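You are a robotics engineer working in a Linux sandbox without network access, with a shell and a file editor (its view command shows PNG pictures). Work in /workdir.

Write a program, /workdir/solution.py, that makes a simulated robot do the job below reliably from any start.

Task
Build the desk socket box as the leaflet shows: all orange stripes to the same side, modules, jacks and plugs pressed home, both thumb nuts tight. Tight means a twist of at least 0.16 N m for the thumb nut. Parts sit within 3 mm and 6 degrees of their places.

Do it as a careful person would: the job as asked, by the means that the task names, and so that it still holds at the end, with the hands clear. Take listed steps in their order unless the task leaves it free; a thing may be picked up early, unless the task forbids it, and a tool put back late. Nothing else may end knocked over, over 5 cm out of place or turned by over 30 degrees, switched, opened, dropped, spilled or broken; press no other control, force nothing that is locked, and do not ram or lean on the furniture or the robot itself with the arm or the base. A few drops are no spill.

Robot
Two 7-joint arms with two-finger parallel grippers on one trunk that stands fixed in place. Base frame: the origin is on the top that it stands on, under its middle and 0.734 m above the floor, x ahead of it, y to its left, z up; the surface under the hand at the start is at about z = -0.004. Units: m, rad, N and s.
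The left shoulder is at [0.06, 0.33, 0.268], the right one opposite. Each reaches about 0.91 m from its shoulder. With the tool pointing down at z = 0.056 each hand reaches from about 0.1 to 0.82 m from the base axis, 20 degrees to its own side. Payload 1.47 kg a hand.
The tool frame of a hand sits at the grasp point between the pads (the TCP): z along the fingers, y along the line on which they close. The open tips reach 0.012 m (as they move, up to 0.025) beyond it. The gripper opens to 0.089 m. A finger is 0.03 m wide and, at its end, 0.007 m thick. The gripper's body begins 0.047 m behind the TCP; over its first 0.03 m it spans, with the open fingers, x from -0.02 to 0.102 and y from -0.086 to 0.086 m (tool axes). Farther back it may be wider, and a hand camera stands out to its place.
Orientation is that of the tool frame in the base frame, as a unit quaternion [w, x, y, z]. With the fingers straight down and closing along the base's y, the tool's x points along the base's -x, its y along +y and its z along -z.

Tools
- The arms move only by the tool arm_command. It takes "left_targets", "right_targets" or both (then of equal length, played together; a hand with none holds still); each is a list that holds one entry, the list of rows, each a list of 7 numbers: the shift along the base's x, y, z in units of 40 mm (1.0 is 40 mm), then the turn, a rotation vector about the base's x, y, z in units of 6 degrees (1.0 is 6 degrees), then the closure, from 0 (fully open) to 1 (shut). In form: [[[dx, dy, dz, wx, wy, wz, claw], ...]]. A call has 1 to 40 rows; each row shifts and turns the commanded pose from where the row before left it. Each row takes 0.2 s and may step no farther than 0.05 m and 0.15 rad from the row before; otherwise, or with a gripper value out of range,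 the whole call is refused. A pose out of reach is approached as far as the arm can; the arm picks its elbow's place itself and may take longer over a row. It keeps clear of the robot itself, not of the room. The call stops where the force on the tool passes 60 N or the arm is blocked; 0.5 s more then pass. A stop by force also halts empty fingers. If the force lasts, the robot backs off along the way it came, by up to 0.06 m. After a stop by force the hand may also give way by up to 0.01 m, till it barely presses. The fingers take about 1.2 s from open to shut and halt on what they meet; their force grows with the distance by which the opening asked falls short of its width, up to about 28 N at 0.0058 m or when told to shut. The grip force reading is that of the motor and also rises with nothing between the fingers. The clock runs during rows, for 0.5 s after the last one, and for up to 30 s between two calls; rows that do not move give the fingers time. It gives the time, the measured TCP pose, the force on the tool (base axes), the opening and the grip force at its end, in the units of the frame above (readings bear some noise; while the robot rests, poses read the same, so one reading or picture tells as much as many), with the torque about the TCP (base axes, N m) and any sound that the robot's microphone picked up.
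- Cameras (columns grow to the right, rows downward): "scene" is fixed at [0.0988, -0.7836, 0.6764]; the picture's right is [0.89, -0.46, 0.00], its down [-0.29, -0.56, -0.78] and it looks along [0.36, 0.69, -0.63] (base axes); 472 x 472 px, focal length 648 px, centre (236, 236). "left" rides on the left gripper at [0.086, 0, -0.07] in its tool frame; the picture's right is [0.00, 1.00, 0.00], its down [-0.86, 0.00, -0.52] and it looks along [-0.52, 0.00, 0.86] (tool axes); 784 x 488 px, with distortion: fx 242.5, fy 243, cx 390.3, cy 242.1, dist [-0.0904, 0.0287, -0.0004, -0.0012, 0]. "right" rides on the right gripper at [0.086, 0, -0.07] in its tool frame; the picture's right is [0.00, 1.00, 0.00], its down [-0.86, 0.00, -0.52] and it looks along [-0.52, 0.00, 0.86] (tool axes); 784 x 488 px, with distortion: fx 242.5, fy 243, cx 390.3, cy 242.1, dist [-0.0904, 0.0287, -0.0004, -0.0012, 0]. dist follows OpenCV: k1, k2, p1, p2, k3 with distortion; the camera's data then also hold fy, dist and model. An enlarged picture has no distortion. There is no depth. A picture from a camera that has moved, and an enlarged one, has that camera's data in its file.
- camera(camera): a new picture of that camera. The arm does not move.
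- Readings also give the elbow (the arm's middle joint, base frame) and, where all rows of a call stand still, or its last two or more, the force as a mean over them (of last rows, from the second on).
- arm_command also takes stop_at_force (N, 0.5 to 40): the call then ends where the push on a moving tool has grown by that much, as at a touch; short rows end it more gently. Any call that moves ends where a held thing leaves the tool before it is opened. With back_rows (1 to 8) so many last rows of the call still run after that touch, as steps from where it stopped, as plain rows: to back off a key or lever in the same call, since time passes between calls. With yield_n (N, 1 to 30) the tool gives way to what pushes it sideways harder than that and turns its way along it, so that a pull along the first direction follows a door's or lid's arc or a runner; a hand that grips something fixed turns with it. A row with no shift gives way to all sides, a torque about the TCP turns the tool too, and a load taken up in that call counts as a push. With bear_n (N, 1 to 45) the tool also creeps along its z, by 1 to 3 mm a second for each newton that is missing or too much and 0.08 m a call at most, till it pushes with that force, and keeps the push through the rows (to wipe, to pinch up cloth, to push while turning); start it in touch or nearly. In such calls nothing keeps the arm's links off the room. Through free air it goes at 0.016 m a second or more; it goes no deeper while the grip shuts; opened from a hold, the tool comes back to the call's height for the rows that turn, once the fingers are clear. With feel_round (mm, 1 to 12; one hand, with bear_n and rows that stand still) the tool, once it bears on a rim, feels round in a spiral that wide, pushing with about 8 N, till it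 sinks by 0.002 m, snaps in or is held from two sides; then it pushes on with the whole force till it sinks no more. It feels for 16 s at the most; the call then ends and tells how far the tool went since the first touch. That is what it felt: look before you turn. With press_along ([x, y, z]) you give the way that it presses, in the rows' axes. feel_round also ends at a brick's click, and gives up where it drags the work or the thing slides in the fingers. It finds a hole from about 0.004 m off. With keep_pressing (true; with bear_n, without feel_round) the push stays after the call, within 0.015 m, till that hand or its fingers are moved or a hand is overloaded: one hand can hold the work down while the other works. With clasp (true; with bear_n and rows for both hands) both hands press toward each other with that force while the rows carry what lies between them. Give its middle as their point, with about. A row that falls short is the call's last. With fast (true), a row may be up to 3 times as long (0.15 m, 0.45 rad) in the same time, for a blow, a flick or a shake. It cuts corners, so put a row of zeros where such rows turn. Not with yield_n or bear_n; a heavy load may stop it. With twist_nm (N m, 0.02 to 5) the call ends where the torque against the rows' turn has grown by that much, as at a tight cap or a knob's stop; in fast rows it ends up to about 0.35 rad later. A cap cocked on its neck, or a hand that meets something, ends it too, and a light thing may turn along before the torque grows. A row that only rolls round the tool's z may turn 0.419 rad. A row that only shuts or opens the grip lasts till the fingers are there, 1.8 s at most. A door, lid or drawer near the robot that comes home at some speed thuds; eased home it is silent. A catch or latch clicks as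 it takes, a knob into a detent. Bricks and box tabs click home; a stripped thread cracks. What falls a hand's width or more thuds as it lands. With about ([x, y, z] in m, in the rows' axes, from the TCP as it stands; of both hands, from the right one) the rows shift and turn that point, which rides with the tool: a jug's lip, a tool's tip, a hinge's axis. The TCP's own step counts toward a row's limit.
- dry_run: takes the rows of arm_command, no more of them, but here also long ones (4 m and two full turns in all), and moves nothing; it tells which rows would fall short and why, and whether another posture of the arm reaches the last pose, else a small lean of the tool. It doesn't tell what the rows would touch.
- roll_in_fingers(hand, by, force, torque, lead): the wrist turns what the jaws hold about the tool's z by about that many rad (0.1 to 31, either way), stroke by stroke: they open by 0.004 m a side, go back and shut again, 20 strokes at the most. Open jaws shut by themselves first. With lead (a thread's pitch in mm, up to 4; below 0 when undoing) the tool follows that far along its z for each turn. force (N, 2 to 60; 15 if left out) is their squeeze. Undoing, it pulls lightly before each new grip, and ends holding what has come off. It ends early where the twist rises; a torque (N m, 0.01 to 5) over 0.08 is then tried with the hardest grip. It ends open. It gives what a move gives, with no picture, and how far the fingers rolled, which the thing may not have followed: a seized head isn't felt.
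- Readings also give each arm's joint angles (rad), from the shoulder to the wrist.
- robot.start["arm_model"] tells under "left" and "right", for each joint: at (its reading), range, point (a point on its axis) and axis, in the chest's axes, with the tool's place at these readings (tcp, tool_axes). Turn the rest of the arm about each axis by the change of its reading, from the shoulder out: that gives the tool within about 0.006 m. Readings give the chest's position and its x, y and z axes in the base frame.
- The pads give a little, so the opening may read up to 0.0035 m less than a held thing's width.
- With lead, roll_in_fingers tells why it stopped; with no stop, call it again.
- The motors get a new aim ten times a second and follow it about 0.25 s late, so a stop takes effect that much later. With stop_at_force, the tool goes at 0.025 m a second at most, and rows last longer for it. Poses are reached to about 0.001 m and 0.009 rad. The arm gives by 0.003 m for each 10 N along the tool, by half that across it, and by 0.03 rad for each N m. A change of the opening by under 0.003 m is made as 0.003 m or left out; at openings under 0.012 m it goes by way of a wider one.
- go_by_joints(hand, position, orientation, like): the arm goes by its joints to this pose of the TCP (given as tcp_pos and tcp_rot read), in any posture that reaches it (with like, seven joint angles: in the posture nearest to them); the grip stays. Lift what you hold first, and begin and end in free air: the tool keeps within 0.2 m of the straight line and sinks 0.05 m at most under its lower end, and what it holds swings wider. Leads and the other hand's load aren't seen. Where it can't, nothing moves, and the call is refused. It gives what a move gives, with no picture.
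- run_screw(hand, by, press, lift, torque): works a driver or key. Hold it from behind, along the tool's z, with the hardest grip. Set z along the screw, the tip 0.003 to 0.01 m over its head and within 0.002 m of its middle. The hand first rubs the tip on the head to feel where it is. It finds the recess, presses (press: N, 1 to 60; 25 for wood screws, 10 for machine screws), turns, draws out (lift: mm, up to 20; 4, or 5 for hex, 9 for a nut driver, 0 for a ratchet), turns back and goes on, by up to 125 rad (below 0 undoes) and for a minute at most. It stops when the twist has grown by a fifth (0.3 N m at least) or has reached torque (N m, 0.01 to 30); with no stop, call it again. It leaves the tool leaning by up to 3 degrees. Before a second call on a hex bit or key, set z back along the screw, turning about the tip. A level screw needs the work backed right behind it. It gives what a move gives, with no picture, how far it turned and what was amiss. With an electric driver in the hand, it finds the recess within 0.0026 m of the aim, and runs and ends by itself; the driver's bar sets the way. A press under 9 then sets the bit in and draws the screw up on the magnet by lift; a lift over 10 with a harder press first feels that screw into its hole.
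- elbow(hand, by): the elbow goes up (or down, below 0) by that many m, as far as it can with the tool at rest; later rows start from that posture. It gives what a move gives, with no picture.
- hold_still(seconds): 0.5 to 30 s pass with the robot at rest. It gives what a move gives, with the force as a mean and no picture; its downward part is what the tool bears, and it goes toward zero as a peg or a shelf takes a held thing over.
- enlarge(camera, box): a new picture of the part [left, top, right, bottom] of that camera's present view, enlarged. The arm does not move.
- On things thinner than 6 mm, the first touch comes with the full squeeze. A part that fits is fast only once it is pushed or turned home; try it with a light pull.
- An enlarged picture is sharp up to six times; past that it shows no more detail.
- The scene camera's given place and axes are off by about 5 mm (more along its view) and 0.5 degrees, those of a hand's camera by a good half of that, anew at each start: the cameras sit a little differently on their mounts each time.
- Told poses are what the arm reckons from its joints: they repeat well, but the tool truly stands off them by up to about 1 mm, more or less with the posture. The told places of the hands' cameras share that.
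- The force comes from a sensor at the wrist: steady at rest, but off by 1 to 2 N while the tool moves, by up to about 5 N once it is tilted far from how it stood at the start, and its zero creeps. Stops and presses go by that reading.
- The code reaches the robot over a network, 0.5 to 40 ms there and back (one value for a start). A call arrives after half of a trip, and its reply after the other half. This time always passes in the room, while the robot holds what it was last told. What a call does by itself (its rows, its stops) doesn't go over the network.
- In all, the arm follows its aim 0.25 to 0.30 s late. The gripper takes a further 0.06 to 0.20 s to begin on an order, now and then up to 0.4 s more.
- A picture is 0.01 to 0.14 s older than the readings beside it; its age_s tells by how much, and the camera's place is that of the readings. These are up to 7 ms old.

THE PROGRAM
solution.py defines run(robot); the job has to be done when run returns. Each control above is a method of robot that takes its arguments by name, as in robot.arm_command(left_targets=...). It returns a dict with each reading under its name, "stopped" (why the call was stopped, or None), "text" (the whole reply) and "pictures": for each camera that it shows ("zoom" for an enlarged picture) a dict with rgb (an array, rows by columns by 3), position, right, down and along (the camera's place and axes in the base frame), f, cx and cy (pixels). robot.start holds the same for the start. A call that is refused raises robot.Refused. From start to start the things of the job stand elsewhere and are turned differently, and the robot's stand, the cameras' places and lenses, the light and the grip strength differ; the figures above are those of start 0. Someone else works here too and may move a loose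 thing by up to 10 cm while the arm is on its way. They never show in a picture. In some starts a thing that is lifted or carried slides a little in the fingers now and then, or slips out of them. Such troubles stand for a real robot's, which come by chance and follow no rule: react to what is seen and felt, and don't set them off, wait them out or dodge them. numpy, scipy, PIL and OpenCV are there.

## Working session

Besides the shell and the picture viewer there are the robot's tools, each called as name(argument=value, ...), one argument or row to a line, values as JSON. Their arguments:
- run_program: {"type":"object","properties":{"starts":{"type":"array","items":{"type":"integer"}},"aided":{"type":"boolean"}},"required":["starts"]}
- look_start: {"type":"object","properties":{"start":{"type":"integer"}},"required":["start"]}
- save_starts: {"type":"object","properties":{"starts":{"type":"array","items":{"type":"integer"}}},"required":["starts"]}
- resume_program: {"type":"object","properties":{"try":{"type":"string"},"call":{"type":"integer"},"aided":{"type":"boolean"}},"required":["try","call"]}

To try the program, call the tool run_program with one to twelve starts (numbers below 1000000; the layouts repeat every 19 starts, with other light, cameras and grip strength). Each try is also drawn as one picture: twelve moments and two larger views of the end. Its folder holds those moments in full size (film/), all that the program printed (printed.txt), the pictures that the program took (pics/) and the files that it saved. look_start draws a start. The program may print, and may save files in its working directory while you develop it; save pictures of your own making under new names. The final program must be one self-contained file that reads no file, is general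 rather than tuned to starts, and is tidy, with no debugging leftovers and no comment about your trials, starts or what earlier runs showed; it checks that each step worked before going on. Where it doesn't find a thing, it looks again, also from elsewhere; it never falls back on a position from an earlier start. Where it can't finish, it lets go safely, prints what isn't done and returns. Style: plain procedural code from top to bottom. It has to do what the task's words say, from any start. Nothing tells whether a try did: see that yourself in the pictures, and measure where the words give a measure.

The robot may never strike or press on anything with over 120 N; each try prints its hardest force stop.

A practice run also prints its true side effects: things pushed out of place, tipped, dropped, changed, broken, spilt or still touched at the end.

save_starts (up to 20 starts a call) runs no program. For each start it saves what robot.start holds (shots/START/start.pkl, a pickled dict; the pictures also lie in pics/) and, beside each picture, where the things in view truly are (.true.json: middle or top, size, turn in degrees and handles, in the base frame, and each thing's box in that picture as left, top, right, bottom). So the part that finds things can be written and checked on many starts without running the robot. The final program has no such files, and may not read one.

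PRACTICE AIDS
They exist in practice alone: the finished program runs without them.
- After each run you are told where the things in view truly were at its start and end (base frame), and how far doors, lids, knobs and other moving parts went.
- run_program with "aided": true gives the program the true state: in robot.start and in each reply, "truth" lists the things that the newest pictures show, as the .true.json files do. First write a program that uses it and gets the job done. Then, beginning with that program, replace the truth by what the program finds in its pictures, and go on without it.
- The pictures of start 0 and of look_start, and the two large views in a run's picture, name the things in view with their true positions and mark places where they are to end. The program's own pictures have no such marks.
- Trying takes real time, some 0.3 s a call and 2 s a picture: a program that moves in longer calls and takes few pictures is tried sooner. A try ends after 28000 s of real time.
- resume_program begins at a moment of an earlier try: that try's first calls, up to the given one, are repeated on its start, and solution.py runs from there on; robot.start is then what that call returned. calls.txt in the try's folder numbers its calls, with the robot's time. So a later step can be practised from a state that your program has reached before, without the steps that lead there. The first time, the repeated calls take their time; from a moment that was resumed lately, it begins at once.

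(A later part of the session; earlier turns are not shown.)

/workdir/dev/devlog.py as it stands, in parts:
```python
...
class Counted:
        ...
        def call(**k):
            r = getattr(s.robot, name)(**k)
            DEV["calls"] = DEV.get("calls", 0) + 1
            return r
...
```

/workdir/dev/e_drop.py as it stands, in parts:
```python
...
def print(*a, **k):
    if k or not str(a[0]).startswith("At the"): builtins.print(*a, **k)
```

```bash
cd /workdir; cat src/80_handle.py
```

```text
# ---------------------------------------------------------------- picking up and putting down

def around(shape, t, margin):
    return apply(t, corners(shape["lo"] - margin, shape["hi"] + margin))


def descend(cell, arm, target, force, slowly=6 * MM):
    """Moves the tool over the target and, in the plane of its pads, down to it, the last bit slowly, or till it touches something."""
    up = (Z - target[2, 1] * target[:3, 1]) / (1 - target[2, 1] ** 2)
    over = shifted(target, up * max(arm.tool[2, 3] - target[2, 3] - 2 * MM, 0))
    near = shifted(target, up * min(slowly, over[2, 3] - target[2, 3]))
    rows = rows_through(arm.tool, [over, near], arm.opening, 5 * MM) + rows_through(near, [target], arm.opening, 1.5 * MM)
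    return command(cell, arm, rows, stop_at_force=force)


def rise(cell, arm, height):
    return glide(cell, arm, shifted(arm.tool, Z * min(height, 6 * MM)), shifted(arm.tool, Z * height), stride=0.015)


def nearest_alike(part, t, wanted):
    """Pose t, or one in which the part looks the same, nearest to the wanted pose."""
    return min(alike(part, t), key=lambda other: off_by(other, wanted))


def closest_fit(cell, view, part):
    """The pose of a part in a close picture; it may lie on another face than it seemed, or lean on something."""
    guess = settled(cell, part.shape, part.pose)
    t = rated_fit(view, part.shape, guess, (3 * MM, 3 * MM, 1 * MM, 0, 0, 5 * DEG))[1]
    rating, _, t = best_turned(view, [part.name], t, 0.5)
    if rating < 0.78:
        better, tumbled = best_tumbled(cell, view, part.name, t, 0.5)
        if better * odds(part.name, tumbled) > rating * odds(part.name, t) + 0.05:
            rating, t = better, tumbled
    better, leaning = rated_fit(view, part.shape, t, (3 * MM, 3 * MM, 3 * MM, 8 * DEG, 8 * DEG, 5 * DEG), 0.5)
    return leaning if better > rating + 0.2 * (guess is not part.pose) and bottom_of(part.shape, leaning) > cell.desk - 3 * MM else t


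def of_like_paint(view, part, t):
    """Those of a part's name and its family's whose paints agree with the picture about best."""
    names = [part.name] + [name for family in (MODULES, JACKS) if part.name in family for name in family if name != part.name]
    agreed = [max(in_sight(view, SHAPES[name], spun(part.shape, t, quarters))[1] for quarters in range(4)) for name in names]
    return [name for name, agreement in zip(names, agreed) if agreement > max(agreed) - 0.13]


def inspect(cell, arm, part):
    """Looks closely at a part on the desk and at its surroundings; it has to be there, and be what it seemed."""
    middle = centre_of(part)
    take_in(cell, view_of(cell, arm, middle + corners((-0.07, -0.07, 0), (0.07, 0.07, 0))))
    if part.pose is None or np.linalg.norm(centre_of(part) - middle) > 0.02:
        raise Setback("the %s isn't where it was" % part.name)
    view = view_of(cell, arm, around(part.shape, part.pose, 8 * MM))
    judge_paints(cell, view, part)
    if part.setbacks and in_sight(view, part.shape, part.pose)[0] < 0.6:  # it is hidden from here, so the last pictures have to do
        return
    t = closest_fit(cell, view, part)
    rating, name, t = best_turned(view, of_like_paint(view, part, t) if odds(part.name, t) == 1 else [part.name], t, 0.5)
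    log("inspect", part.name, "->", name, rating, rating, rating, (t[:3, 3] - part.pose[:3, 3]) / MM, turn_between(part.pose, t) / DEG)  # dev
    if name != part.name or rating < 0.8 * SURE:
        lose(part)
        for other in cell.parts:
            if other.name == name and not other.seated and rating > SURE:
                other.pose, other.rating = t, rating
        raise Setback("the %s isn't what it seemed" % part.name)
    part.pose, part.rating = t, rating


def look_at_load(cell, arm, trust=0.15, least=0.4):
    """Finds how the held part sits in the fingers; it counts as having slid only where that fits the picture better by the trust in the hold."""
    part, middle = arm.held, apply(arm.in_hand, arm.held.shape["middle"])
    view = view_of(cell, arm, around(part.shape, arm.tool @ arm.in_hand, 8 * MM))
    view["camera"] = arm.camera
    set_screens(view, [(np.eye(4), box) for box in hand_screens(arm.width)])
    span = np.array([4 * MM, 0.8 * MM, 4 * MM, 1.5 * DEG, 6 * DEG, 1.5 * DEG])
    t, share = fit_pose(view, part.shape, arm.in_hand, 0.3 * span, (0.15 * MM, 0.1 * MM, 0.15 * MM, 0.2 * DEG, 0.2 * DEG, 0.1 * DEG))
    shifts = [(0, 0), (0, 7), (-6, 3), (6, 3)] + [(0, -7), (0, 14), (0, 21), (-7, 11), (7, 11)] * (share < 0.5)
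    angles = [-11, 0, 11] + [-33, -22, 22, 33] * (share < 0.5)
    slides = [np.array([x * MM, 0, z * MM, 0, angle * DEG, 0]) for x, z in shifts for angle in angles]
    slid, better = max((fit_pose(view, part.shape, nudged(arm.in_hand, slide, middle), span, 0.4 * span) for slide in slides),
                       key=lambda fit: fit[1] - 3 * off_by(fit[0], t))
    log("load", part.name, share, (apply(t, part.shape["middle"]) - middle) / MM, turn_between(arm.in_hand, t) / DEG, "or", better, (apply(slid, part.shape["middle"]) - middle) / MM, turn_between(arm.in_hand, slid)[1] / DEG)  # dev
    if better > share + trust + 3 * off_by(slid, t):
        log("SLID")  # dev
        t, share = slid, better
    if share < least:
        raise Setback("can't see how the %s sits in the fingers" % part.name)
    arm.in_hand = nearest_alike(part, t, arm.in_hand)


def pick(cell, part, move):
    """Takes a part from the desk by the planned grasp."""
    arm, tool = move.arm, move.start @ move.grasp
    lowest = heights(tool[None], np.array([move.width]))[0]
    reach(cell, arm, shifted(tool, Z * (max(top_of(part.shape, part.pose) + 0.012, cell.desk + 0.048) - lowest)), move.width + SPARE)
    inspect(cell, arm, part)
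    start = nearest_alike(part, part.pose, move.start)
    tool = start @ move.grasp
    if off_by(start, move.start) > 0.035 or hand_gaps(tool[None], move.width + SPARE, obstacles(cell, part))[0] < -1 * MM:
        raise Setback("the %s needs another grasp" % part.name)
    arrived(arm, descend(cell, arm, tool, 6), tool, 3.5 * MM)
    set_opening(cell, arm, 0)
    log("gripped", part.name, arm.width / MM, "of", move.width / MM, "off", (arm.tool[:3, 3] - tool[:3, 3]) / MM, turn_between(tool, arm.tool) / DEG, arm.force, DEV["reply"][arm.hand + "_grip_force"])  # dev
    if not -4.5 * MM < arm.width - move.width < 1.5 * MM:
        lose(part)
        raise Setback("the fingers missed the %s" % part.name)
    arm.held, arm.in_hand, arm.grip_width = part, inverse(arm.tool) @ start, arm.width
    arm.in_hand = nudged(arm.in_hand, np.r_[0, -apply(arm.in_hand, move.grasp[:3, 3])[1], 0, np.cross(arm.in_hand[:3, :3] @ move.grasp[:3, 1], Y)], np.zeros(3))
    lose(part)
    if rise(cell, arm, 0.05)["stopped"]:
        raise Setback("the %s didn't come up" % part.name)
    look_at_load(cell, arm)


def let_go(cell, arm, spare):
    """Opens the fingers by a little and draws them up off the part, which stays as it is."""
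    part = arm.held
    part.pose, part.rating, arm.held = arm.tool @ arm.in_hand, SURE, None
    set_opening(cell, arm, min(arm.width + 1.5 * MM + spare, WIDEST))
    rise(cell, arm, max(top_of(part.shape, part.pose) + 0.012 - heights(arm.tool[None], np.array([arm.width]))[0], 0.012))


def put_down(cell, arm, spot):
    """Sets the held part down on the desk in this pose."""
    part = arm.held
    reach(cell, arm, shifted(spot, Z * 0.05) @ inverse(arm.in_hand))
    look_at_load(cell, arm, least=0)
    take_in(cell, view_of(cell, arm, apply(spot, part.shape["middle"]) + corners((-0.06, -0.06, 0), (0.06, 0.06, 0))))
    tool, boxes = spot @ inverse(arm.in_hand), solids(cell)
    if min(hand_gaps(tool[None], arm.width + SPARE, boxes)[0], load_gaps(tool[None], part.shape, arm.in_hand, boxes)[0]) < -1 * MM:
        raise Setback("there is no room to put the %s down" % part.name)
    for force in (3, 5):
        if arm.tool[2, 3] > tool[2, 3] + 3 * MM:
            descend(cell, arm, shifted(tool, -Z * 3 * MM), force, 7 * MM)
    log("put down", part.name, (arm.tool[2, 3] - tool[2, 3]) / MM, arm.force)  # dev
    if arm.tool[2, 3] > tool[2, 3] + 0.021:
        raise Setback("something lies where the %s was to be put down" % part.name)
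    let_go(cell, arm, SPARE)
    part.pose = shifted(part.pose, Z * (cell.desk - bottom_of(part.shape, part.pose)))


# ---------------------------------------------------------------- seating and pressing

FIRMEST = 47  # N, more than any push fit takes
SEATING = 14  # N, enough to push a part that has snapped in right down


def look_at_seat(cell, arm, seat, *ignore):
    """Fixes the housing's pose from a close picture of what is round a seat."""
    housing, middle = cell.housing, seat[:3, 3] * (1, 1, 0) + Z * 0.05
    at_end = abs(middle[0]) > 0.15
    view = view_of(cell, arm, apply(housing.pose, middle + corners((-0.04, -0.036, -0.05 * at_end), (0.04, 0.036, 0))))
    screen_off(cell, view, housing)
    shape, guess = dict(assembly(cell, *ignore), middle=middle, spacing=2.5 * MM), shifted(housing.pose, Z * (cell.desk - housing.pose[2, 3]))
    span, sigma = (5 * MM, 5 * MM, 0.7 * MM, 0, 0, 1.5 * DEG), (4 * MM, 4 * MM, 0.4 * MM, 0, 0, 1 * DEG)
    t, share = fit_pose(view, shape, guess, span, sigma)
    for step in SPREAD[1:25] * (0.012, 0.012, 0, 0, 0, 3 * DEG) if share < 0.7 else []:
        other, better = fit_pose(view, shape, nudged(guess, step, apply(guess, middle)), span, sigma)
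        if better > share + 0.03:
            t, share = other, better
    log("seat seen", share, (apply(t, middle) - apply(guess, middle)) / MM, turn_between(housing.pose, t)[2] / DEG)  # dev
    if share < 0.4:
        raise Setback("the housing isn't where it was")
    move_housing(cell, t)
    return view


def over_seat(cell, arm, seat, height):
    """The pose of the tool that holds its part this high over the seat."""
    return shifted(cell.housing.pose @ seat, Z * height) @ inverse(arm.in_hand)


def height_over(cell, arm, seat):
    return (arm.tool @ arm.in_hand)[2, 3] - (cell.housing.pose @ seat)[2, 3]


def line_up(cell, arm, seat, trust):
    """Brings the held part just over where it enters, checking both by sight."""
    entry = arm.held.kind.entry
    reach(cell, arm, over_seat(cell, arm, seat, entry + 0.014))
    for _ in range(3):
        look_at_load(cell, arm, trust)
        look_at_seat(cell, arm, seat)
        if off_by(arm.tool, over_seat(cell, arm, seat, entry + 0.014)) < 3.5 * MM:
            break
        travel(cell, arm, over_seat(cell, arm, seat, entry + 0.014))
    room = hand_gaps(over_seat(cell, arm, seat, arm.held.kind.proud)[None], arm.width + 3 * MM, obstacles(cell))[0]
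    if room < -1.5 * MM:
        raise Setback("the %s sits badly in the fingers" % arm.held.name)
    glide(cell, arm, *[over_seat(cell, arm, seat, entry + height) for height in (9 * MM, 3.5 * MM)], stride=2 * MM, stop_at_force=8)


def insert(cell, arm, seat):
    """Lowers the held part into its seat, feeling for the hole where it meets a rim; tells whether it may be let go."""
    kind, unloaded = arm.held.kind, arm.force
    log("lined up", (inverse(cell.housing.pose @ seat) @ arm.tool @ arm.in_hand)[:3, 3] / MM, turn_between(cell.housing.pose @ seat, arm.tool @ arm.in_hand) / DEG, "lean", np.arccos(-arm.tool[2, 2]) / DEG)  # dev
    stages = [(0, kind.entry + 1.5 * MM), (0, kind.entry - 4 * MM), (0, kind.proud)]
    if arm.held.name == "end cap":  # drawn outward against its stud, it gets past the housing's edge
        stages[2:2] = [(2 * MM, kind.entry - 6 * MM), (2 * MM, kind.entry - 13 * MM)]
    glide(cell, arm, *[over_seat(cell, arm, seat @ pose(place=X * out), height) for out, height in stages], stride=1.6 * MM, stop_at_force=12)
    log("inserted", (inverse(cell.housing.pose @ seat) @ arm.tool @ arm.in_hand)[:3, 3] / MM, arm.force)  # dev
    for force, rim in ((14, np.inf), (20, 0.78 * kind.entry), (26, kind.entry - 11 * MM)):
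        height = height_over(cell, arm, seat)
        if height < kind.guided or "snap" in cell.heard:
            break
        if height > rim:
            stay(cell, arm, 3, bear_n=10, feel_round=3, press_along=[0, 0, -1])
            log("felt", (inverse(cell.housing.pose @ seat) @ arm.tool @ arm.in_hand)[:3, 3] / MM, arm.force)  # dev
        else:
            nudge(cell, arm, Z * (kind.proud - height - 0.4 * MM * (force - 10)), 1.6 * MM, stop_at_force=force)
            log("pushed", (inverse(cell.housing.pose @ seat) @ arm.tool @ arm.in_hand)[:3, 3] / MM, arm.force)  # dev
    if height_over(cell, arm, seat) > kind.guided and "snap" not in cell.heard:
        return False
    if arm.held.name == "stick light":  # it is too slim to stand under a finger tip
        push_home(cell, arm, unloaded, SEATING)
        arm.in_hand = inverse(arm.tool) @ cell.housing.pose @ seat
    return True


def press_poses(part):
    """Poses of the tool whose finger tips stand on a point of a part's top; on the switch they stand either side of the rocker."""
    width, yaws = (0.028, (90, 270)) if part.name == "switch module" else (0.0, range(0, 360, 30))
    stances = [(0, 0), (0, -6), (0, 6)] + [(lean, -12.5 * np.sign(lean)) for lean in (-40, -30, -20, -10, 10, 20, 30)]
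    found = [(pose(turn(Z * yaw * DEG) @ DOWN @ turn(Y * lean * DEG), Z * 3.5 * MM) @ pose(place=(-x * MM, 0, 3.5 * MM - tip_of(width))),
              width, 0.01 * x ** 2 + 0.5 * (yaw % 90 > 0)) for yaw in yaws for lean, x in stances]
    poses, widths, flaws = map(np.array, zip(*found))
    return Record(poses=poses, widths=widths, flaws=flaws, groups=np.arange(len(poses)))


def plan_press(cell, part, tops):
    """The arm, the tool's pose and the opening that best press on a part's top, which may go on through some more poses."""
    presses = press_poses(part)
    costs = hold_costs(cell, part, tops, presses, 0, 2 * MM).max(0) + presses.flaws + part.setbacks * cell.dice.random(len(presses.poses))
    costs += [[3 * off_by(arm.tool, tops[0] @ t) for t in presses.poses] for arm in cell.arms]
    side, best = np.unravel_index(np.argmin(costs), costs.shape)
    if np.isinf(costs[side, best]):
        raise Setback("found no way to press the %s" % part.name)
    return cell.arms[side], tops[0] @ presses.poses[best], presses.widths[best]


def push_home(cell, arm, unloaded, enough):
    """Pushes down harder and harder, till the part has snapped in and bears enough or the force is spent, and eases off.
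    The arm gives outward under the load, so it is steered back all the while."""
    start, pushed = arm.tool[:3, 3], np.zeros(3)
    inward = unit((arm.shoulder - start) * (1, 1, 0))
    for _ in range(12):
        force = arm.force - unloaded
        if force[2] > (enough if "snap" in cell.heard else FIRMEST) or arm.tool[2, 3] < start[2] - 0.018:
            break
        step = (start - arm.tool[:3, 3] + force * 0.5 * MM) * (1, 1, 0) + (0.2 * inward - Z) * 4.5 * MM
        if arm.opening:  # loaded fingers are left as they stand
            arm.opening = arm.width
        stopped = nudge(cell, arm, step, 1.3 * MM)["stopped"]
        log("pressed", (arm.tool[:3, 3] - start) / MM, arm.force - unloaded, arm.width / MM, pushed / MM, pushed @ inward / MM)  # dev
        pushed = np.zeros(3) if stopped else pushed + step
        if stopped:
            break
    nudge(cell, arm, Z * 4 * MM * (not arm.held) + Z * (arm.tool[2, 3] - start[2]) - pushed, 6 * MM)


def press(cell, part):
    """Presses a part home with the finger tips, and then feels that it has stayed down. An end cap is only felt, beside its stud."""
    is_cap = part.name == "end cap"
    top = part.shape["boxes"][part.kind.grip, 1, 2] if part.name in MODULES else part.shape["hi"][2]
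    points = [(0.019, 0, top), (0.019, 0, top - 8 * MM)] if is_cap else [Z * top]
    arm, tool, opening = plan_press(cell, part, np.array([cell.housing.pose @ part.seat @ pose(place=point) for point in points]))
    reach(cell, arm, shifted(tool, Z * (part.kind.entry + (20 if part.setbacks else 4) * MM)), opening)
    unloaded = arm.force
    for pushes in range(4):
        descend(cell, arm, shifted(tool, -Z * 6 * MM), 4, 0.016)
        proud = arm.tool[2, 3] - tool[2, 3]
        log("press touch", (arm.tool[:3, 3] - tool[:3, 3]) / MM, arm.force - unloaded)  # dev
        astray = not -3 * MM < proud < (part.kind.guided + 1 * MM if pushes or is_cap else part.kind.entry - 1 * MM)
        is_down = proud < (1.2 + 0.6 * pushes) * MM if "snap" in cell.heard else pushes > 1 and proud < 1.3 * MM
        part.home = not astray and (is_down or is_cap)
        if part.home or astray or pushes == 3:
            break
        push_home(cell, arm, unloaded, SEATING * (pushes + 1))
    rise(cell, arm, 0.02)
    if astray:
        lose(part)
        part.seat, cell.housing.rating = None, SURE
    if not part.home:
        raise Setback("the %s isn't home" % part.name)
```

View /workdir/runs/048_start136/film.png

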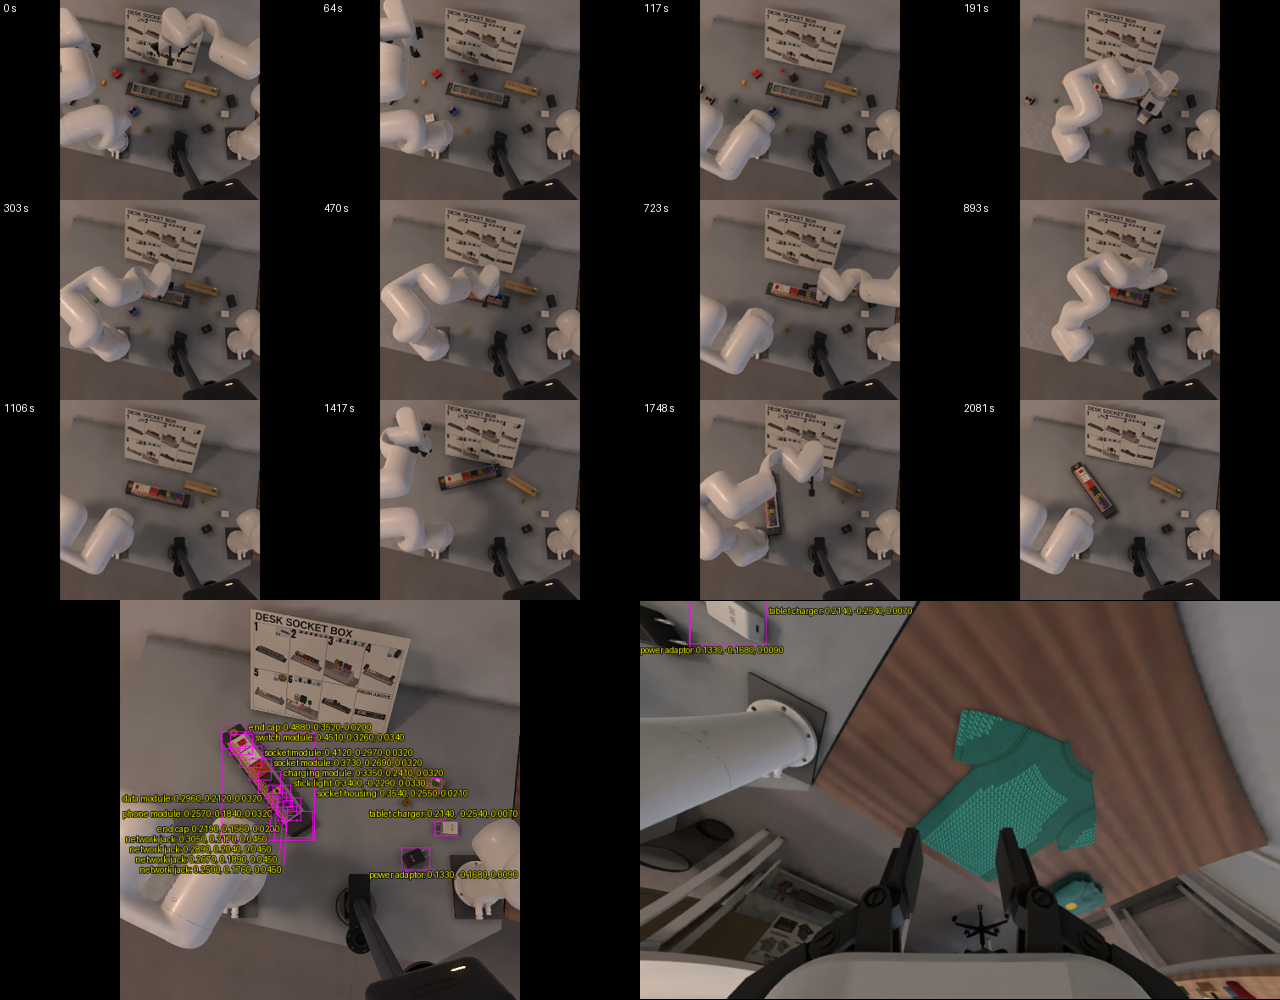

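```bash
cd /workdir; ls runs/048_start136 runs/048_start136/pics | head -20; ls runs/048_start136/pics | wc -l; head -3 runs/048_start136/calls.txt | cut -c1-200; cat dev/V dev/T
```

```text
runs/048_start136:
calls.txt
film
film.png
pics
printed.txt
solution.py

runs/048_start136/pics:
000_left.json
000_left.png
000_right.json
000_right.png
000_scene.json
000_scene.png
004_zoom.json
004_zoom.png
006_zoom.json
006_zoom.png
008_zoom.json
542
1 2.8 s arm_command
2 5.2 s arm_command
3 5.2 s enlarge
#!/usr/bin/env python3
"""V run cols scale n.. (a non-number switches the run): sheet of pictures -> v/a.png"""
import sys,glob,cv2,numpy as np
find=lambda s: sorted(glob.glob('/workdir/runs/%s*'%s),key=len)[0]
run=find(sys.argv[1]); n=int(sys.argv[2]); k=float(sys.argv[3]); ims=[]
for i in sys.argv[4:]:
    if not i.isdigit(): run=find(i); continue
    im=cv2.imread('%s/z/%03d.jpg'%(run,int(i))).astype(float); im=(255*(im/np.percentile(im,99.5)).clip(0,1)**.75).astype(np.uint8)
    im=cv2.resize(im,None,fx=k,fy=k,interpolation=cv2.INTER_AREA); cv2.putText(im,i,(3,16),0,.55,(255,0,255),2); ims.append(im)
while len(ims)%n: ims.append(ims[0]*0)
cv2.imwrite('/workdir/v/a.png',np.vstack([np.hstack(ims[i:i+n]) for i in range(0,len(ims),n)]))
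#!/usr/bin/env python3
"""T run t0 t1 [width] [all]: the log between two times"""
import sys,glob,re
r=sorted(glob.glob('/workdir/runs/%s*'%sys.argv[1]),key=len)[0]; w=int(sys.argv[4]) if len(sys.argv)>4 else 150; pics=[]
for l in open(r+'/log.txt'):
    try: t=float(l[:6])
    except ValueError: pass
    if not float(sys.argv[2])<=t<=float(sys.argv[3]): continue
    l=re.sub(r' +',' ',l.strip()); l=re.sub(r'; the commanded pose.*','',l); l=l.replace(': the force on the tool changed by as much as was asked',' TOUCH'); l=re.sub(r' \([a-z]* hand\)','',l); l=re.sub(r'(\.\d\d)\d+',r'\1',l) if 'travel' not in l and 'search' not in l and 'refused' not in l else l; l=l.replace('[ ','[').replace(' ]',']')
    l=re.sub(r'hardest press of base, trunk or arm so far: \d+ N( \| )?','',l)
    if l.rstrip().endswith('>>'): continue
    if ' picture ' in l: pics.append(l.split()[2]); continue
    if len(sys.argv)<6 and re.search('blob| check| long| travel |STATE',l): continue
    print(l[:w]+(' {p%s}'%','.join(pics) if pics else '')); pics=[]
```

```bash
cd /workdir; cat src/30_fit.py; grep -h "nut seen" runs/04[2367]_start*/log.txt | awk '{print $4}' | sort -n | awk '{a[NR]=$1} END {print NR; for(i=1;i<=25;i++) printf "%s ", a[i]; print ""; print a[int(NR*0.1)], a[int(NR*0.5)], a[int(NR*0.9)]}'
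```

```text
# ---------------------------------------------------------------- fitting a shape to a picture

def camera_pose(picture):
    return pose(nearest_turn(np.transpose([picture["right"], picture["down"], picture["along"]])), picture["position"])


def make_view(picture, camera):
    """An enlarged picture, balanced so that the grey desk top is neutral, with its camera."""
    rgb = np.asarray(picture["rgb"], np.float32)
    few = rgb[::6, ::6].reshape(-1, 3)
    tint = np.log((few + 4) / (few.mean(1, keepdims=True) + 4))
    plain = (np.abs(tint).max(1) < 0.2) & (few.mean(1) > 35) & (few.max(1) < 250)
    if plain.mean() > 0.1:
        rgb = rgb * np.exp(-np.median(tint[plain], 0)).astype(np.float32)
    levels = [cv2.GaussianBlur(rgb, (0, 0), 0.7)]
    for _ in range(3):
        levels.append(cv2.pyrDown(levels[-1]))
    return dict(levels=levels, camera=camera, f=float(picture["f"]), size=np.array(rgb.shape[1::-1]),
                centre=np.array([picture["cx"], picture["cy"]]) - 0.5, screens=[], frames=np.zeros((0, 2, 2)))


def project(view, points):
    c = apply(inverse(view["camera"]), points)
    return c[..., :2] / np.maximum(c[..., 2:], 0.01) * view["f"] + view["centre"]


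def onto_level(view, pixels, z):
    """Where the rays of these pixels meet the level plane at height z."""
    rays = np.concatenate([(pixels - view["centre"]) / view["f"], np.ones_like(pixels[..., :1])], -1)
    rays = rays @ view["camera"][:3, :3].T
    eye = view["camera"][:3, 3]
    return eye + rays * (z - eye[2]) / np.minimum(rays[..., 2:], -0.05)


def colours_at(view, pixels, level=0):
    at = (pixels / 2 ** level).astype(np.float32).reshape(len(pixels), -1, 2)
    found = cv2.remap(view["levels"][level], at, None, cv2.INTER_LINEAR, borderMode=cv2.BORDER_REPLICATE)
    return found.reshape(pixels.shape[:-1] + (3,))


def hidden(points, eye, t, boxes, grow):
    """Which points are hidden from the eye by the boxes of a shape at pose t."""
    back = inverse(t)
    start, towards = apply(back, points), apply(back, eye) - apply(back, points)
    length = np.linalg.norm(towards, axis=1, keepdims=True)
    rate = length / np.where(np.abs(towards) < 1e-9, 1e-9, towards)
    a = (boxes[None, :, 0] - grow - start[:, None]) * rate[:, None]
    b = (boxes[None, :, 1] + grow - start[:, None]) * rate[:, None]
    enter, leave = np.minimum(a, b).max(2), np.maximum(a, b).min(2)
    return ((leave > np.maximum(enter, 2.5 * MM if grow < 0 else 0)) & (enter < length)).any(1)


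def set_screens(view, screens):
    """Tells the view which boxes, each with its pose, may hide things, and notes where they are in the picture."""
    ends = np.array([apply(t, corners(box[0] - 3 * MM, box[1] + 3 * MM)) for t, box in screens])
    ahead = apply(inverse(view["camera"]), ends)[..., 2] > 0.01
    pixels = project(view, ends)
    view.update(screens=screens, frames=np.stack([pixels.min(1), pixels.max(1)], 1))
    view["frames"][~ahead.all(1)] = (0, 0), view["size"]
    view["frames"][~ahead.any(1)] = -np.inf


def unscreened(view, points, grow=0.5 * MM):
    """Which points lie in the picture with nothing known before them."""
    pixels, frames = project(view, points), view["frames"]
    good = ((pixels > 3) & (pixels < view["size"] - 4)).all(1)
    for i in np.nonzero(((frames[:, 0] < pixels.max(0)) & (frames[:, 1] > pixels.min(0))).all(1))[0]:
        near = good & ((pixels > frames[i, 0]) & (pixels < frames[i, 1])).all(1)
        if near.any():
            good[near] = ~hidden(points[near], view["camera"][:3, 3], view["screens"][i][0], view["screens"][i][1][None], grow)
    return good


def visible_points(view, shape, t, points):
    return unscreened(view, points) & ~hidden(points, view["camera"][:3, 3], t, shape["boxes"], -0.4 * MM)


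def edge_samples(view, shape, t, about, spacing):
    """Points on the visible edges, with their outward normals and their rates of motion along these."""
    e, eye, r = shape["edges"], view["camera"][:3, 3], t[:3, :3]
    count = np.maximum(1, np.round(np.linalg.norm(e["b"] - e["a"], axis=1) / spacing)).astype(int)
    k = np.repeat(np.arange(len(count)), count)
    s = (np.arange(len(k)) - np.repeat(np.cumsum(count) - count, count) + 0.5) / count[k]
    points = apply(t, e["a"][k] + (e["b"] - e["a"])[k] * s[:, None])
    along, n1, n2 = unit(e["b"] - e["a"])[k] @ r.T, e["n1"][k] @ r.T, e["n2"][k] @ r.T
    ray = unit(eye - points)
    f1, f2, printed = (n1 * ray).sum(1), (n2 * ray).sum(1), e["printed"][k]
    crease = (np.minimum(f1, f2) > 0) & ~printed
    side = unit(np.cross(ray, along))
    side *= np.where((side * np.where(printed[:, None], n2, n1 + n2)).sum(1) < 0, -1, 1)[:, None]
    good = np.where(printed, f1 > 0.15, np.where(crease, (np.minimum(f1, f2) > 0.2) & ~e["round"][k], np.maximum(f1, f2) > 0))
    good &= (np.abs((ray * along).sum(1)) < 0.97) & visible_points(view, shape, t, points)
    points = points + e["bevel"][k, None] * (np.where(crease[:, None], unit(n1 + n2), side) - n1 - n2)
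    points, along, side, crease, k, s = (v[good] for v in (points, along, side, crease, k, s))
    pixels = project(view, points)
    tangent = unit(project(view, points + 1e-4 * along) - pixels)
    normal = tangent[:, ::-1] * [-1, 1]
    rate = ((project(view, points + 1e-4 * side) - pixels) * normal).sum(1, keepdims=True) / 1e-4
    pull = side * np.abs(rate)
    return dict(pixels=pixels, tangent=tangent, normal=normal * np.sign(rate), scale=np.abs(rate[:, 0]),
                rates=np.hstack([pull, np.cross(points - about, pull)]), points=points, edge=k, at=s,
                contrast=e["contrast"][k] * ~crease[:, None], weight=e["weight"][k] * np.where(crease, 0.5, 1))


def edge_strength(view, samples, reach, step, spacing):
    """How much the picture looks like each edge, at steps along its normal; from 0 to 1."""
    level = int(np.clip(np.floor(np.log2(max(step, 1)) + 0.3), 0, 3))
    offsets = np.arange(-reach - 1, reach + 2) * step
    width = np.minimum(samples["scale"] * spacing * 0.3, 6 * step)[:, None, None]
    line = samples["pixels"][:, None] + offsets[None, :, None] * samples["normal"][:, None]
    rgb = sum(colours_at(view, line + j * width * samples["tangent"][:, None], level) for j in (-1, 0, 1)) / 3
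    light = cv2.blur(rgb.mean(2), (7, 1))[:, 1:-1, None] + 15
    slope = (rgb[:, :-2] - rgb[:, 2:]) / light
    signed, size = np.maximum((slope * samples["contrast"][:, None]).sum(2), 0), 0.7 * np.linalg.norm(slope, axis=2)
    strength = np.where(samples["contrast"].any(1)[:, None], np.sqrt(signed * np.maximum(signed, np.minimum(size, 4 * signed))), size)
    return strength / (strength + 0.15)


def search_pose(view, shape, t, about, span, spacing, tries):
    """The best of many poses within span (three shifts, three turns) of t, and its score."""
    samples = edge_samples(view, shape, t, about, spacing)
    if len(samples["pixels"]) < 6:
        return t, 0.0
    steps = SPREAD[:tries] * span
    moves = steps @ samples["rates"].T
    step = max(1.0, np.percentile(np.abs(moves[:50]), 80) / 5)
    reach = int(np.abs(moves).max() / step) + 2
    strength = edge_strength(view, samples, reach, step, spacing).astype(np.float32)
    strength = cv2.GaussianBlur(strength, (5, 1), 0.8) - 0.5 * cv2.blur(strength, (13, 1))
    found = strength[np.arange(len(strength)), np.rint(moves / step).astype(int) + reach]
    scores = found @ samples["weight"] / samples["weight"].sum() - 0.01 * (SPREAD[:tries] ** 2).mean(1)
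    best = int(np.argmax(scores))
    return nudged(t, steps[best], about), float(scores[best])


def edge_offsets(view, samples, gate, spacing):
    """How far, in pixels, the nearest fitting edge of the picture lies from each sample, and its strength."""
    gate = max(2.0, gate * np.median(samples["scale"]))
    reach = int(gate) + 2
    strength = edge_strength(view, samples, reach, 1.0, spacing)
    offsets = np.arange(1 - reach, reach)
    before, middle, after = strength[:, :-2], strength[:, 1:-1], strength[:, 2:]
    peaks = middle * ((middle >= before) & (middle > after)) * np.exp(-(offsets / gate) ** 2)
    i, j = np.arange(len(peaks)), peaks.argmax(1)
    a, b, c = (v[i, j] / (1.001 - v[i, j]) for v in (before, middle, after))
    return offsets[j] + np.clip(0.5 * (a - c) / np.minimum(a - 2 * b + c, -1e-6), -0.5, 0.5), middle[i, j] * (peaks[i, j] > 0)


def polish_pose(views, shapes, t, about, sigma, prior, spacing, gates):
    """Least squares on the edges in all views, held to the prior pose by sigma; also the share of edges met."""
    share = 0.0
    for gate in gates:
        rates, offsets, weights, total = [], [], [], 0.0
        for view, shape in zip(views, shapes):
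            samples = edge_samples(view, shape, t, apply(t, about), spacing)
            if len(samples["pixels"]) < 4:
                continue
            offset, strength = edge_offsets(view, samples, gate, spacing)
            noise = np.maximum(0.4 * gate * samples["scale"], 0.8)
            rates.append(samples["rates"] / noise[:, None])
            offsets.append(offset / noise)
            weights.append(samples["weight"] * np.clip((strength - 0.08) / 0.3, 0, 1))
            total += samples["weight"].sum()
        if not rates:
            return t, 0.0
        rates, offsets, weights = np.vstack(rates), np.concatenate(offsets), np.concatenate(weights)
        away = np.concatenate([apply(t, about) - apply(prior, about), turn_between(prior, t)])
        step = np.zeros(6)
        for _ in range(4):
            w = weights / (1 + (offsets - rates @ step) ** 2) ** 1.5
            step = np.linalg.solve(rates.T * w @ rates + np.diag(sigma ** -2.0), rates.T * w @ offsets - away / sigma ** 2)
        share = float(weights @ (np.abs(offsets - rates @ step) < 1.6) / total)
        t = nudged(t, step, apply(t, about))
    return t, share


def fit_pose(view, shape, guess, span, sigma=None):
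    """The pose of a shape within about span of the guess, and the share of its edges that were found."""
    span = np.asarray(span, float)
    sigma = np.maximum(span if sigma is None else np.asarray(sigma, float), 1e-5)
    t, about, spacing = guess, shape["middle"], shape["spacing"]
    pixel = np.linalg.norm(apply(t, about) - view["camera"][:3, 3]) / view["f"]
    while True:
        t, _ = search_pose(view, shape, t, apply(t, about), span, 1.5 * spacing, 2500)
        if span[:3].max() < max(1.6 * MM, 4 * pixel):
            break
        span = span * 0.4
    return polish_pose([view], [shape], t, about, sigma, guess, spacing, (0.7 * MM, 0.5 * MM, 0.35 * MM))


SPREAD = np.vstack([np.zeros(6), 2 * qmc.Halton(6, seed=0).random(4000) - 1])
508
0.3158 0.3941 0.4915 0.5286 0.5395 0.5411 0.5473 0.5894 0.5905 0.6277 0.6287 0.6301 0.6433 0.6482 0.6507 0.6537 0.6537 0.654 0.6556 0.6571 0.6579 0.658 0.6601 0.6608 0.6611 
0.6861 0.8173 0.8946
```

```bash
cd /workdir; awk '$2>1000 && $2<1300' runs/048_start136/calls.txt | awk '{printf "%s:%s:%s ", $1,$2,substr($4,1,3)}' | fold -w 200; echo; grep -c enlarge runs/048_start136/calls.txt; ls runs/048_start136/pics/*.png | sed 's/.*\///' | tr '\n' ' ' | sed 's/_zoom.png//g' | cut -c1-1500; cat runs/048_start136/pics/004_zoom.json | head -c 600; grep -H "nut seen" runs/04[2367]_start*/log.txt | awk '$5<0.55 || $4<0.55' | cut -c1-150 | head
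```

```text
565:1004.5:arm 566:1005.7:arm 567:1008.5:arm 568:1009.2:arm 569:1010.8:arm 570:1017.8:arm 571:1019.0:arm 572:1021.8:arm 573:1021.8:enl 574:1026.7:arm 575:1028.1:arm 576:1035.1:arm 577:1036.3:arm 578:1
039.1:arm 579:1040.4:arm 580:1048.2:arm 581:1050.0:arm 582:1052.8:arm 583:1052.8:enl 584:1057.7:arm 585:1059.1:arm 586:1064.3:arm 587:1065.8:arm 588:1067.8:arm 589:1067.8:enl 590:1073.4:arm 591:1074.5
:arm 592:1075.3:arm 593:1076.1:arm 594:1076.9:arm 595:1077.7:arm 596:1078.5:arm 597:1079.2:arm 598:1080.0:arm 599:1080.8:arm 600:1081.6:arm 601:1082.4:arm 602:1083.2:arm 603:1083.9:arm 604:1084.7:arm 
605:1085.5:arm 606:1086.3:arm 607:1087.5:arm 608:1088.5:arm 609:1089.4:arm 610:1090.6:arm 611:1091.6:arm 612:1092.8:arm 613:1093.5:arm 614:1093.6:enl 615:1099.7:arm 616:1101.1:arm 617:1101.2:enl 618:1
106.0:go_ 619:1108.0:go_ 620:1108.8:arm 621:1108.8:enl 622:1111.7:go_ 623:1112.5:arm 624:1114.8:go_ 625:1115.5:arm 626:1115.6:enl 627:1121.9:go_ 628:1123.9:arm 629:1123.9:enl 630:1128.3:go_ 631:1129.4
:go_ 632:1130.2:arm 633:1130.2:enl 634:1133.6:go_ 635:1135.2:arm 636:1135.2:enl 637:1137.3:go_ 638:1138.1:arm 639:1138.1:enl 640:1140.2:go_ 641:1141.0:arm 642:1141.1:enl 643:1143.4:go_ 644:1146.3:go_ 
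645:1149.1:go_ 646:1149.8:arm 647:1149.9:enl 648:1181.6:go_ 649:1182.9:arm 650:1183.0:enl 651:1184.8:enl 652:1187.6:arm 653:1189.0:arm 654:1190.3:arm 655:1190.4:enl 656:1191.9:arm 657:1192.0:enl 658:1
192.1:enl 659:1198.2:arm 660:1201.3:go_ 661:1202.8:go_ 662:1203.6:arm 663:1203.7:enl 664:1214.5:arm 665:1214.5:enl 666:1222.1:enl 667:1230.0:enl 668:1238.7:arm 669:1238.8:enl 670:1242.9:arm 671:1243.0
:enl 672:1251.6:arm 673:1251.6:enl 674:1261.5:go_ 675:1262.3:arm 676:1262.4:enl 677:1266.5:go_ 678:1269.5:go_ 679:1271.1:arm 680:1271.1:enl 681:1275.0:go_ 682:1276.6:arm 683:1276.7:enl 684:1284.0:go_ 
685:1284.8:arm 686:1286.8:go_ 687:1287.5:arm 688:1287.6:enl 689:1292.1:go_ 690:1292.8:arm 691:1293.8:arm 692:1293.9:enl 693:1296.5:arm 694:1298.0:go_ 695:1298.7:arm 696:1298.8:enl 
268
000_left.png 000_right.png 000_scene.png 004 006 008 013 015 018 022 025 028 031 035 041 044 049 054 061 065 068 070 073 080 081 086 091 092 1002 1005 1012 1014 1016 1021 1024 1028 1032 1036 1040 1043 1046 1051 1053 1058 1060 1064 1068 1070 1074 1080 1082 1085 1086 1091 1094 1095 1099 1100 1106 1107 112 113 118 123 124 132 133 138 143 144 161 162 166 171 172 188 189 194 198 199 216 217 221 226 227 243 244 248 253 254 270 271 275 280 281 288 289 294 298 299 318 319 323 329 330 340 341 346 349 350 373 374 378 384 385 392 393 397 402 403 420 421 426 430 431 441 442 447 453 454 461 462 466 470 471 491 492 496 501 502 513 514 518 523 524 534 535 539 542 543 545 546 557 558 562 566 567 575 576 580 584 585 596 607 618 628 639 645 670 673 678 683 686 690 693 696 699 704 708 709 713 715 716 721 723 724 725 727 729 732 735 739 742 747 751 755 758 764 770 775 780 785 788 793 797 800 803 805 808 811 813 816 819 820 824 826 827 829 830 832 833 838 841 844 846 848 850 852 854 859 861 865 869 874 877 881 887 891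 895 899 902 907 910 913 916 919 924 927 929 932 935 936 940 943 944 949 952 954 955 957 960 962 964 967 973 978 984 987 990 995 999 
{"position": [0.1456, 0.5866, 0.3704], "right": [-0.5042, 0.8636, -0.0005], "down": [0.7392, 0.4319, 0.5167], "along": [0.4465, 0.2601, -0.8561], "f": 800.7, "cx": 391.7, "cy": -13.0, "age_s": 0.083}runs/043_start92/log.txt: 945.6 nut seen 0.3158 [ 0.113 -0.452  3.928] 6.7871
runs/043_start94/log.txt:1100.7 nut seen 0.5395 [-0.24   0.313 -0.55 ] 18.9368
runs/047_start123/log.txt:3024.8 nut seen 0.4915 [ 0.086 -0.135 -0.374] 22.9387
runs/047_start123/log.txt:3051.3 nut seen 0.5286 [ 0.045 -0.249 -1.554] 18.3937
runs/047_start123/log.txt:3085.5 nut seen 0.5473 [ 0.079 -0.205 -2.046] 15.9374
runs/047_start123/log.txt:3133.6 nut seen 0.5411 [ 0.073 -0.192 -2.655] 9.8332
runs/047_start123/log.txt:3383.9 nut seen 0.3941 [-0.07  -0.185  3.456] 13.6708
```

```bash
cd /workdir; cat > dev/P <<'EOF'
#!/usr/bin/env python3
"""P run cols scale call..: sheet of the pictures taken at these calls (works for final builds) -> v/a.png"""
import sys,glob,cv2,numpy as np,os
run=sorted(glob.glob('/workdir/runs/%s*'%sys.argv[1]),key=len)[0]; n=int(sys.argv[2]); k=float(sys.argv[3]); ims=[]
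calls=[int(l.split()[0]) for l in open(run+'/calls.txt') if 'enlarge' in l]
files=sorted(glob.glob(run+'/pics/*_zoom.png'),key=lambda f:int(os.path.basename(f).split('_')[0]))
for i in sys.argv[4:]:
    f=files[calls.index(int(i))]; print(i,os.path.basename(f))
    im=cv2.imread(f).astype(float); im=(255*(im/np.percentile(im,99.5)).clip(0,1)**.75).astype(np.uint8)
    im=cv2.resize(im,None,fx=k,fy=k,interpolation=cv2.INTER_AREA); cv2.putText(im,i,(3,16),0,.55,(255,0,255),2); ims.append(im)
while len(ims)%n: ims.append(ims[0]*0)
cv2.imwrite('/workdir/v/a.png',np.vstack([np.hstack(ims[i:i+n]) for i in range(0,len(ims),n)]))
EOF
chmod +x dev/P; grep enlarge runs/048_start136/calls.txt | awk '$1>535 && $1<665 {printf "%s:%s ",$1,$2}'; dev/P 048_start136 3 0.6 573 583 589 614 617 650
```

```text
543:933.6 553:963.5 563:992.1 573:1021.8 583:1052.8 589:1067.8 614:1093.6 617:1101.2 621:1108.8 626:1115.6 629:1123.9 633:1130.2 636:1135.2 639:1138.1 642:1141.1 647:1149.9 650:1183.0 651:1184.8 655:1190.4 657:1192.0 658:1192.1 663:1203.7 573 628_zoom.png
583 639_zoom.png
589 645_zoom.png
614 670_zoom.png
617 673_zoom.png
650 708_zoom.png
```

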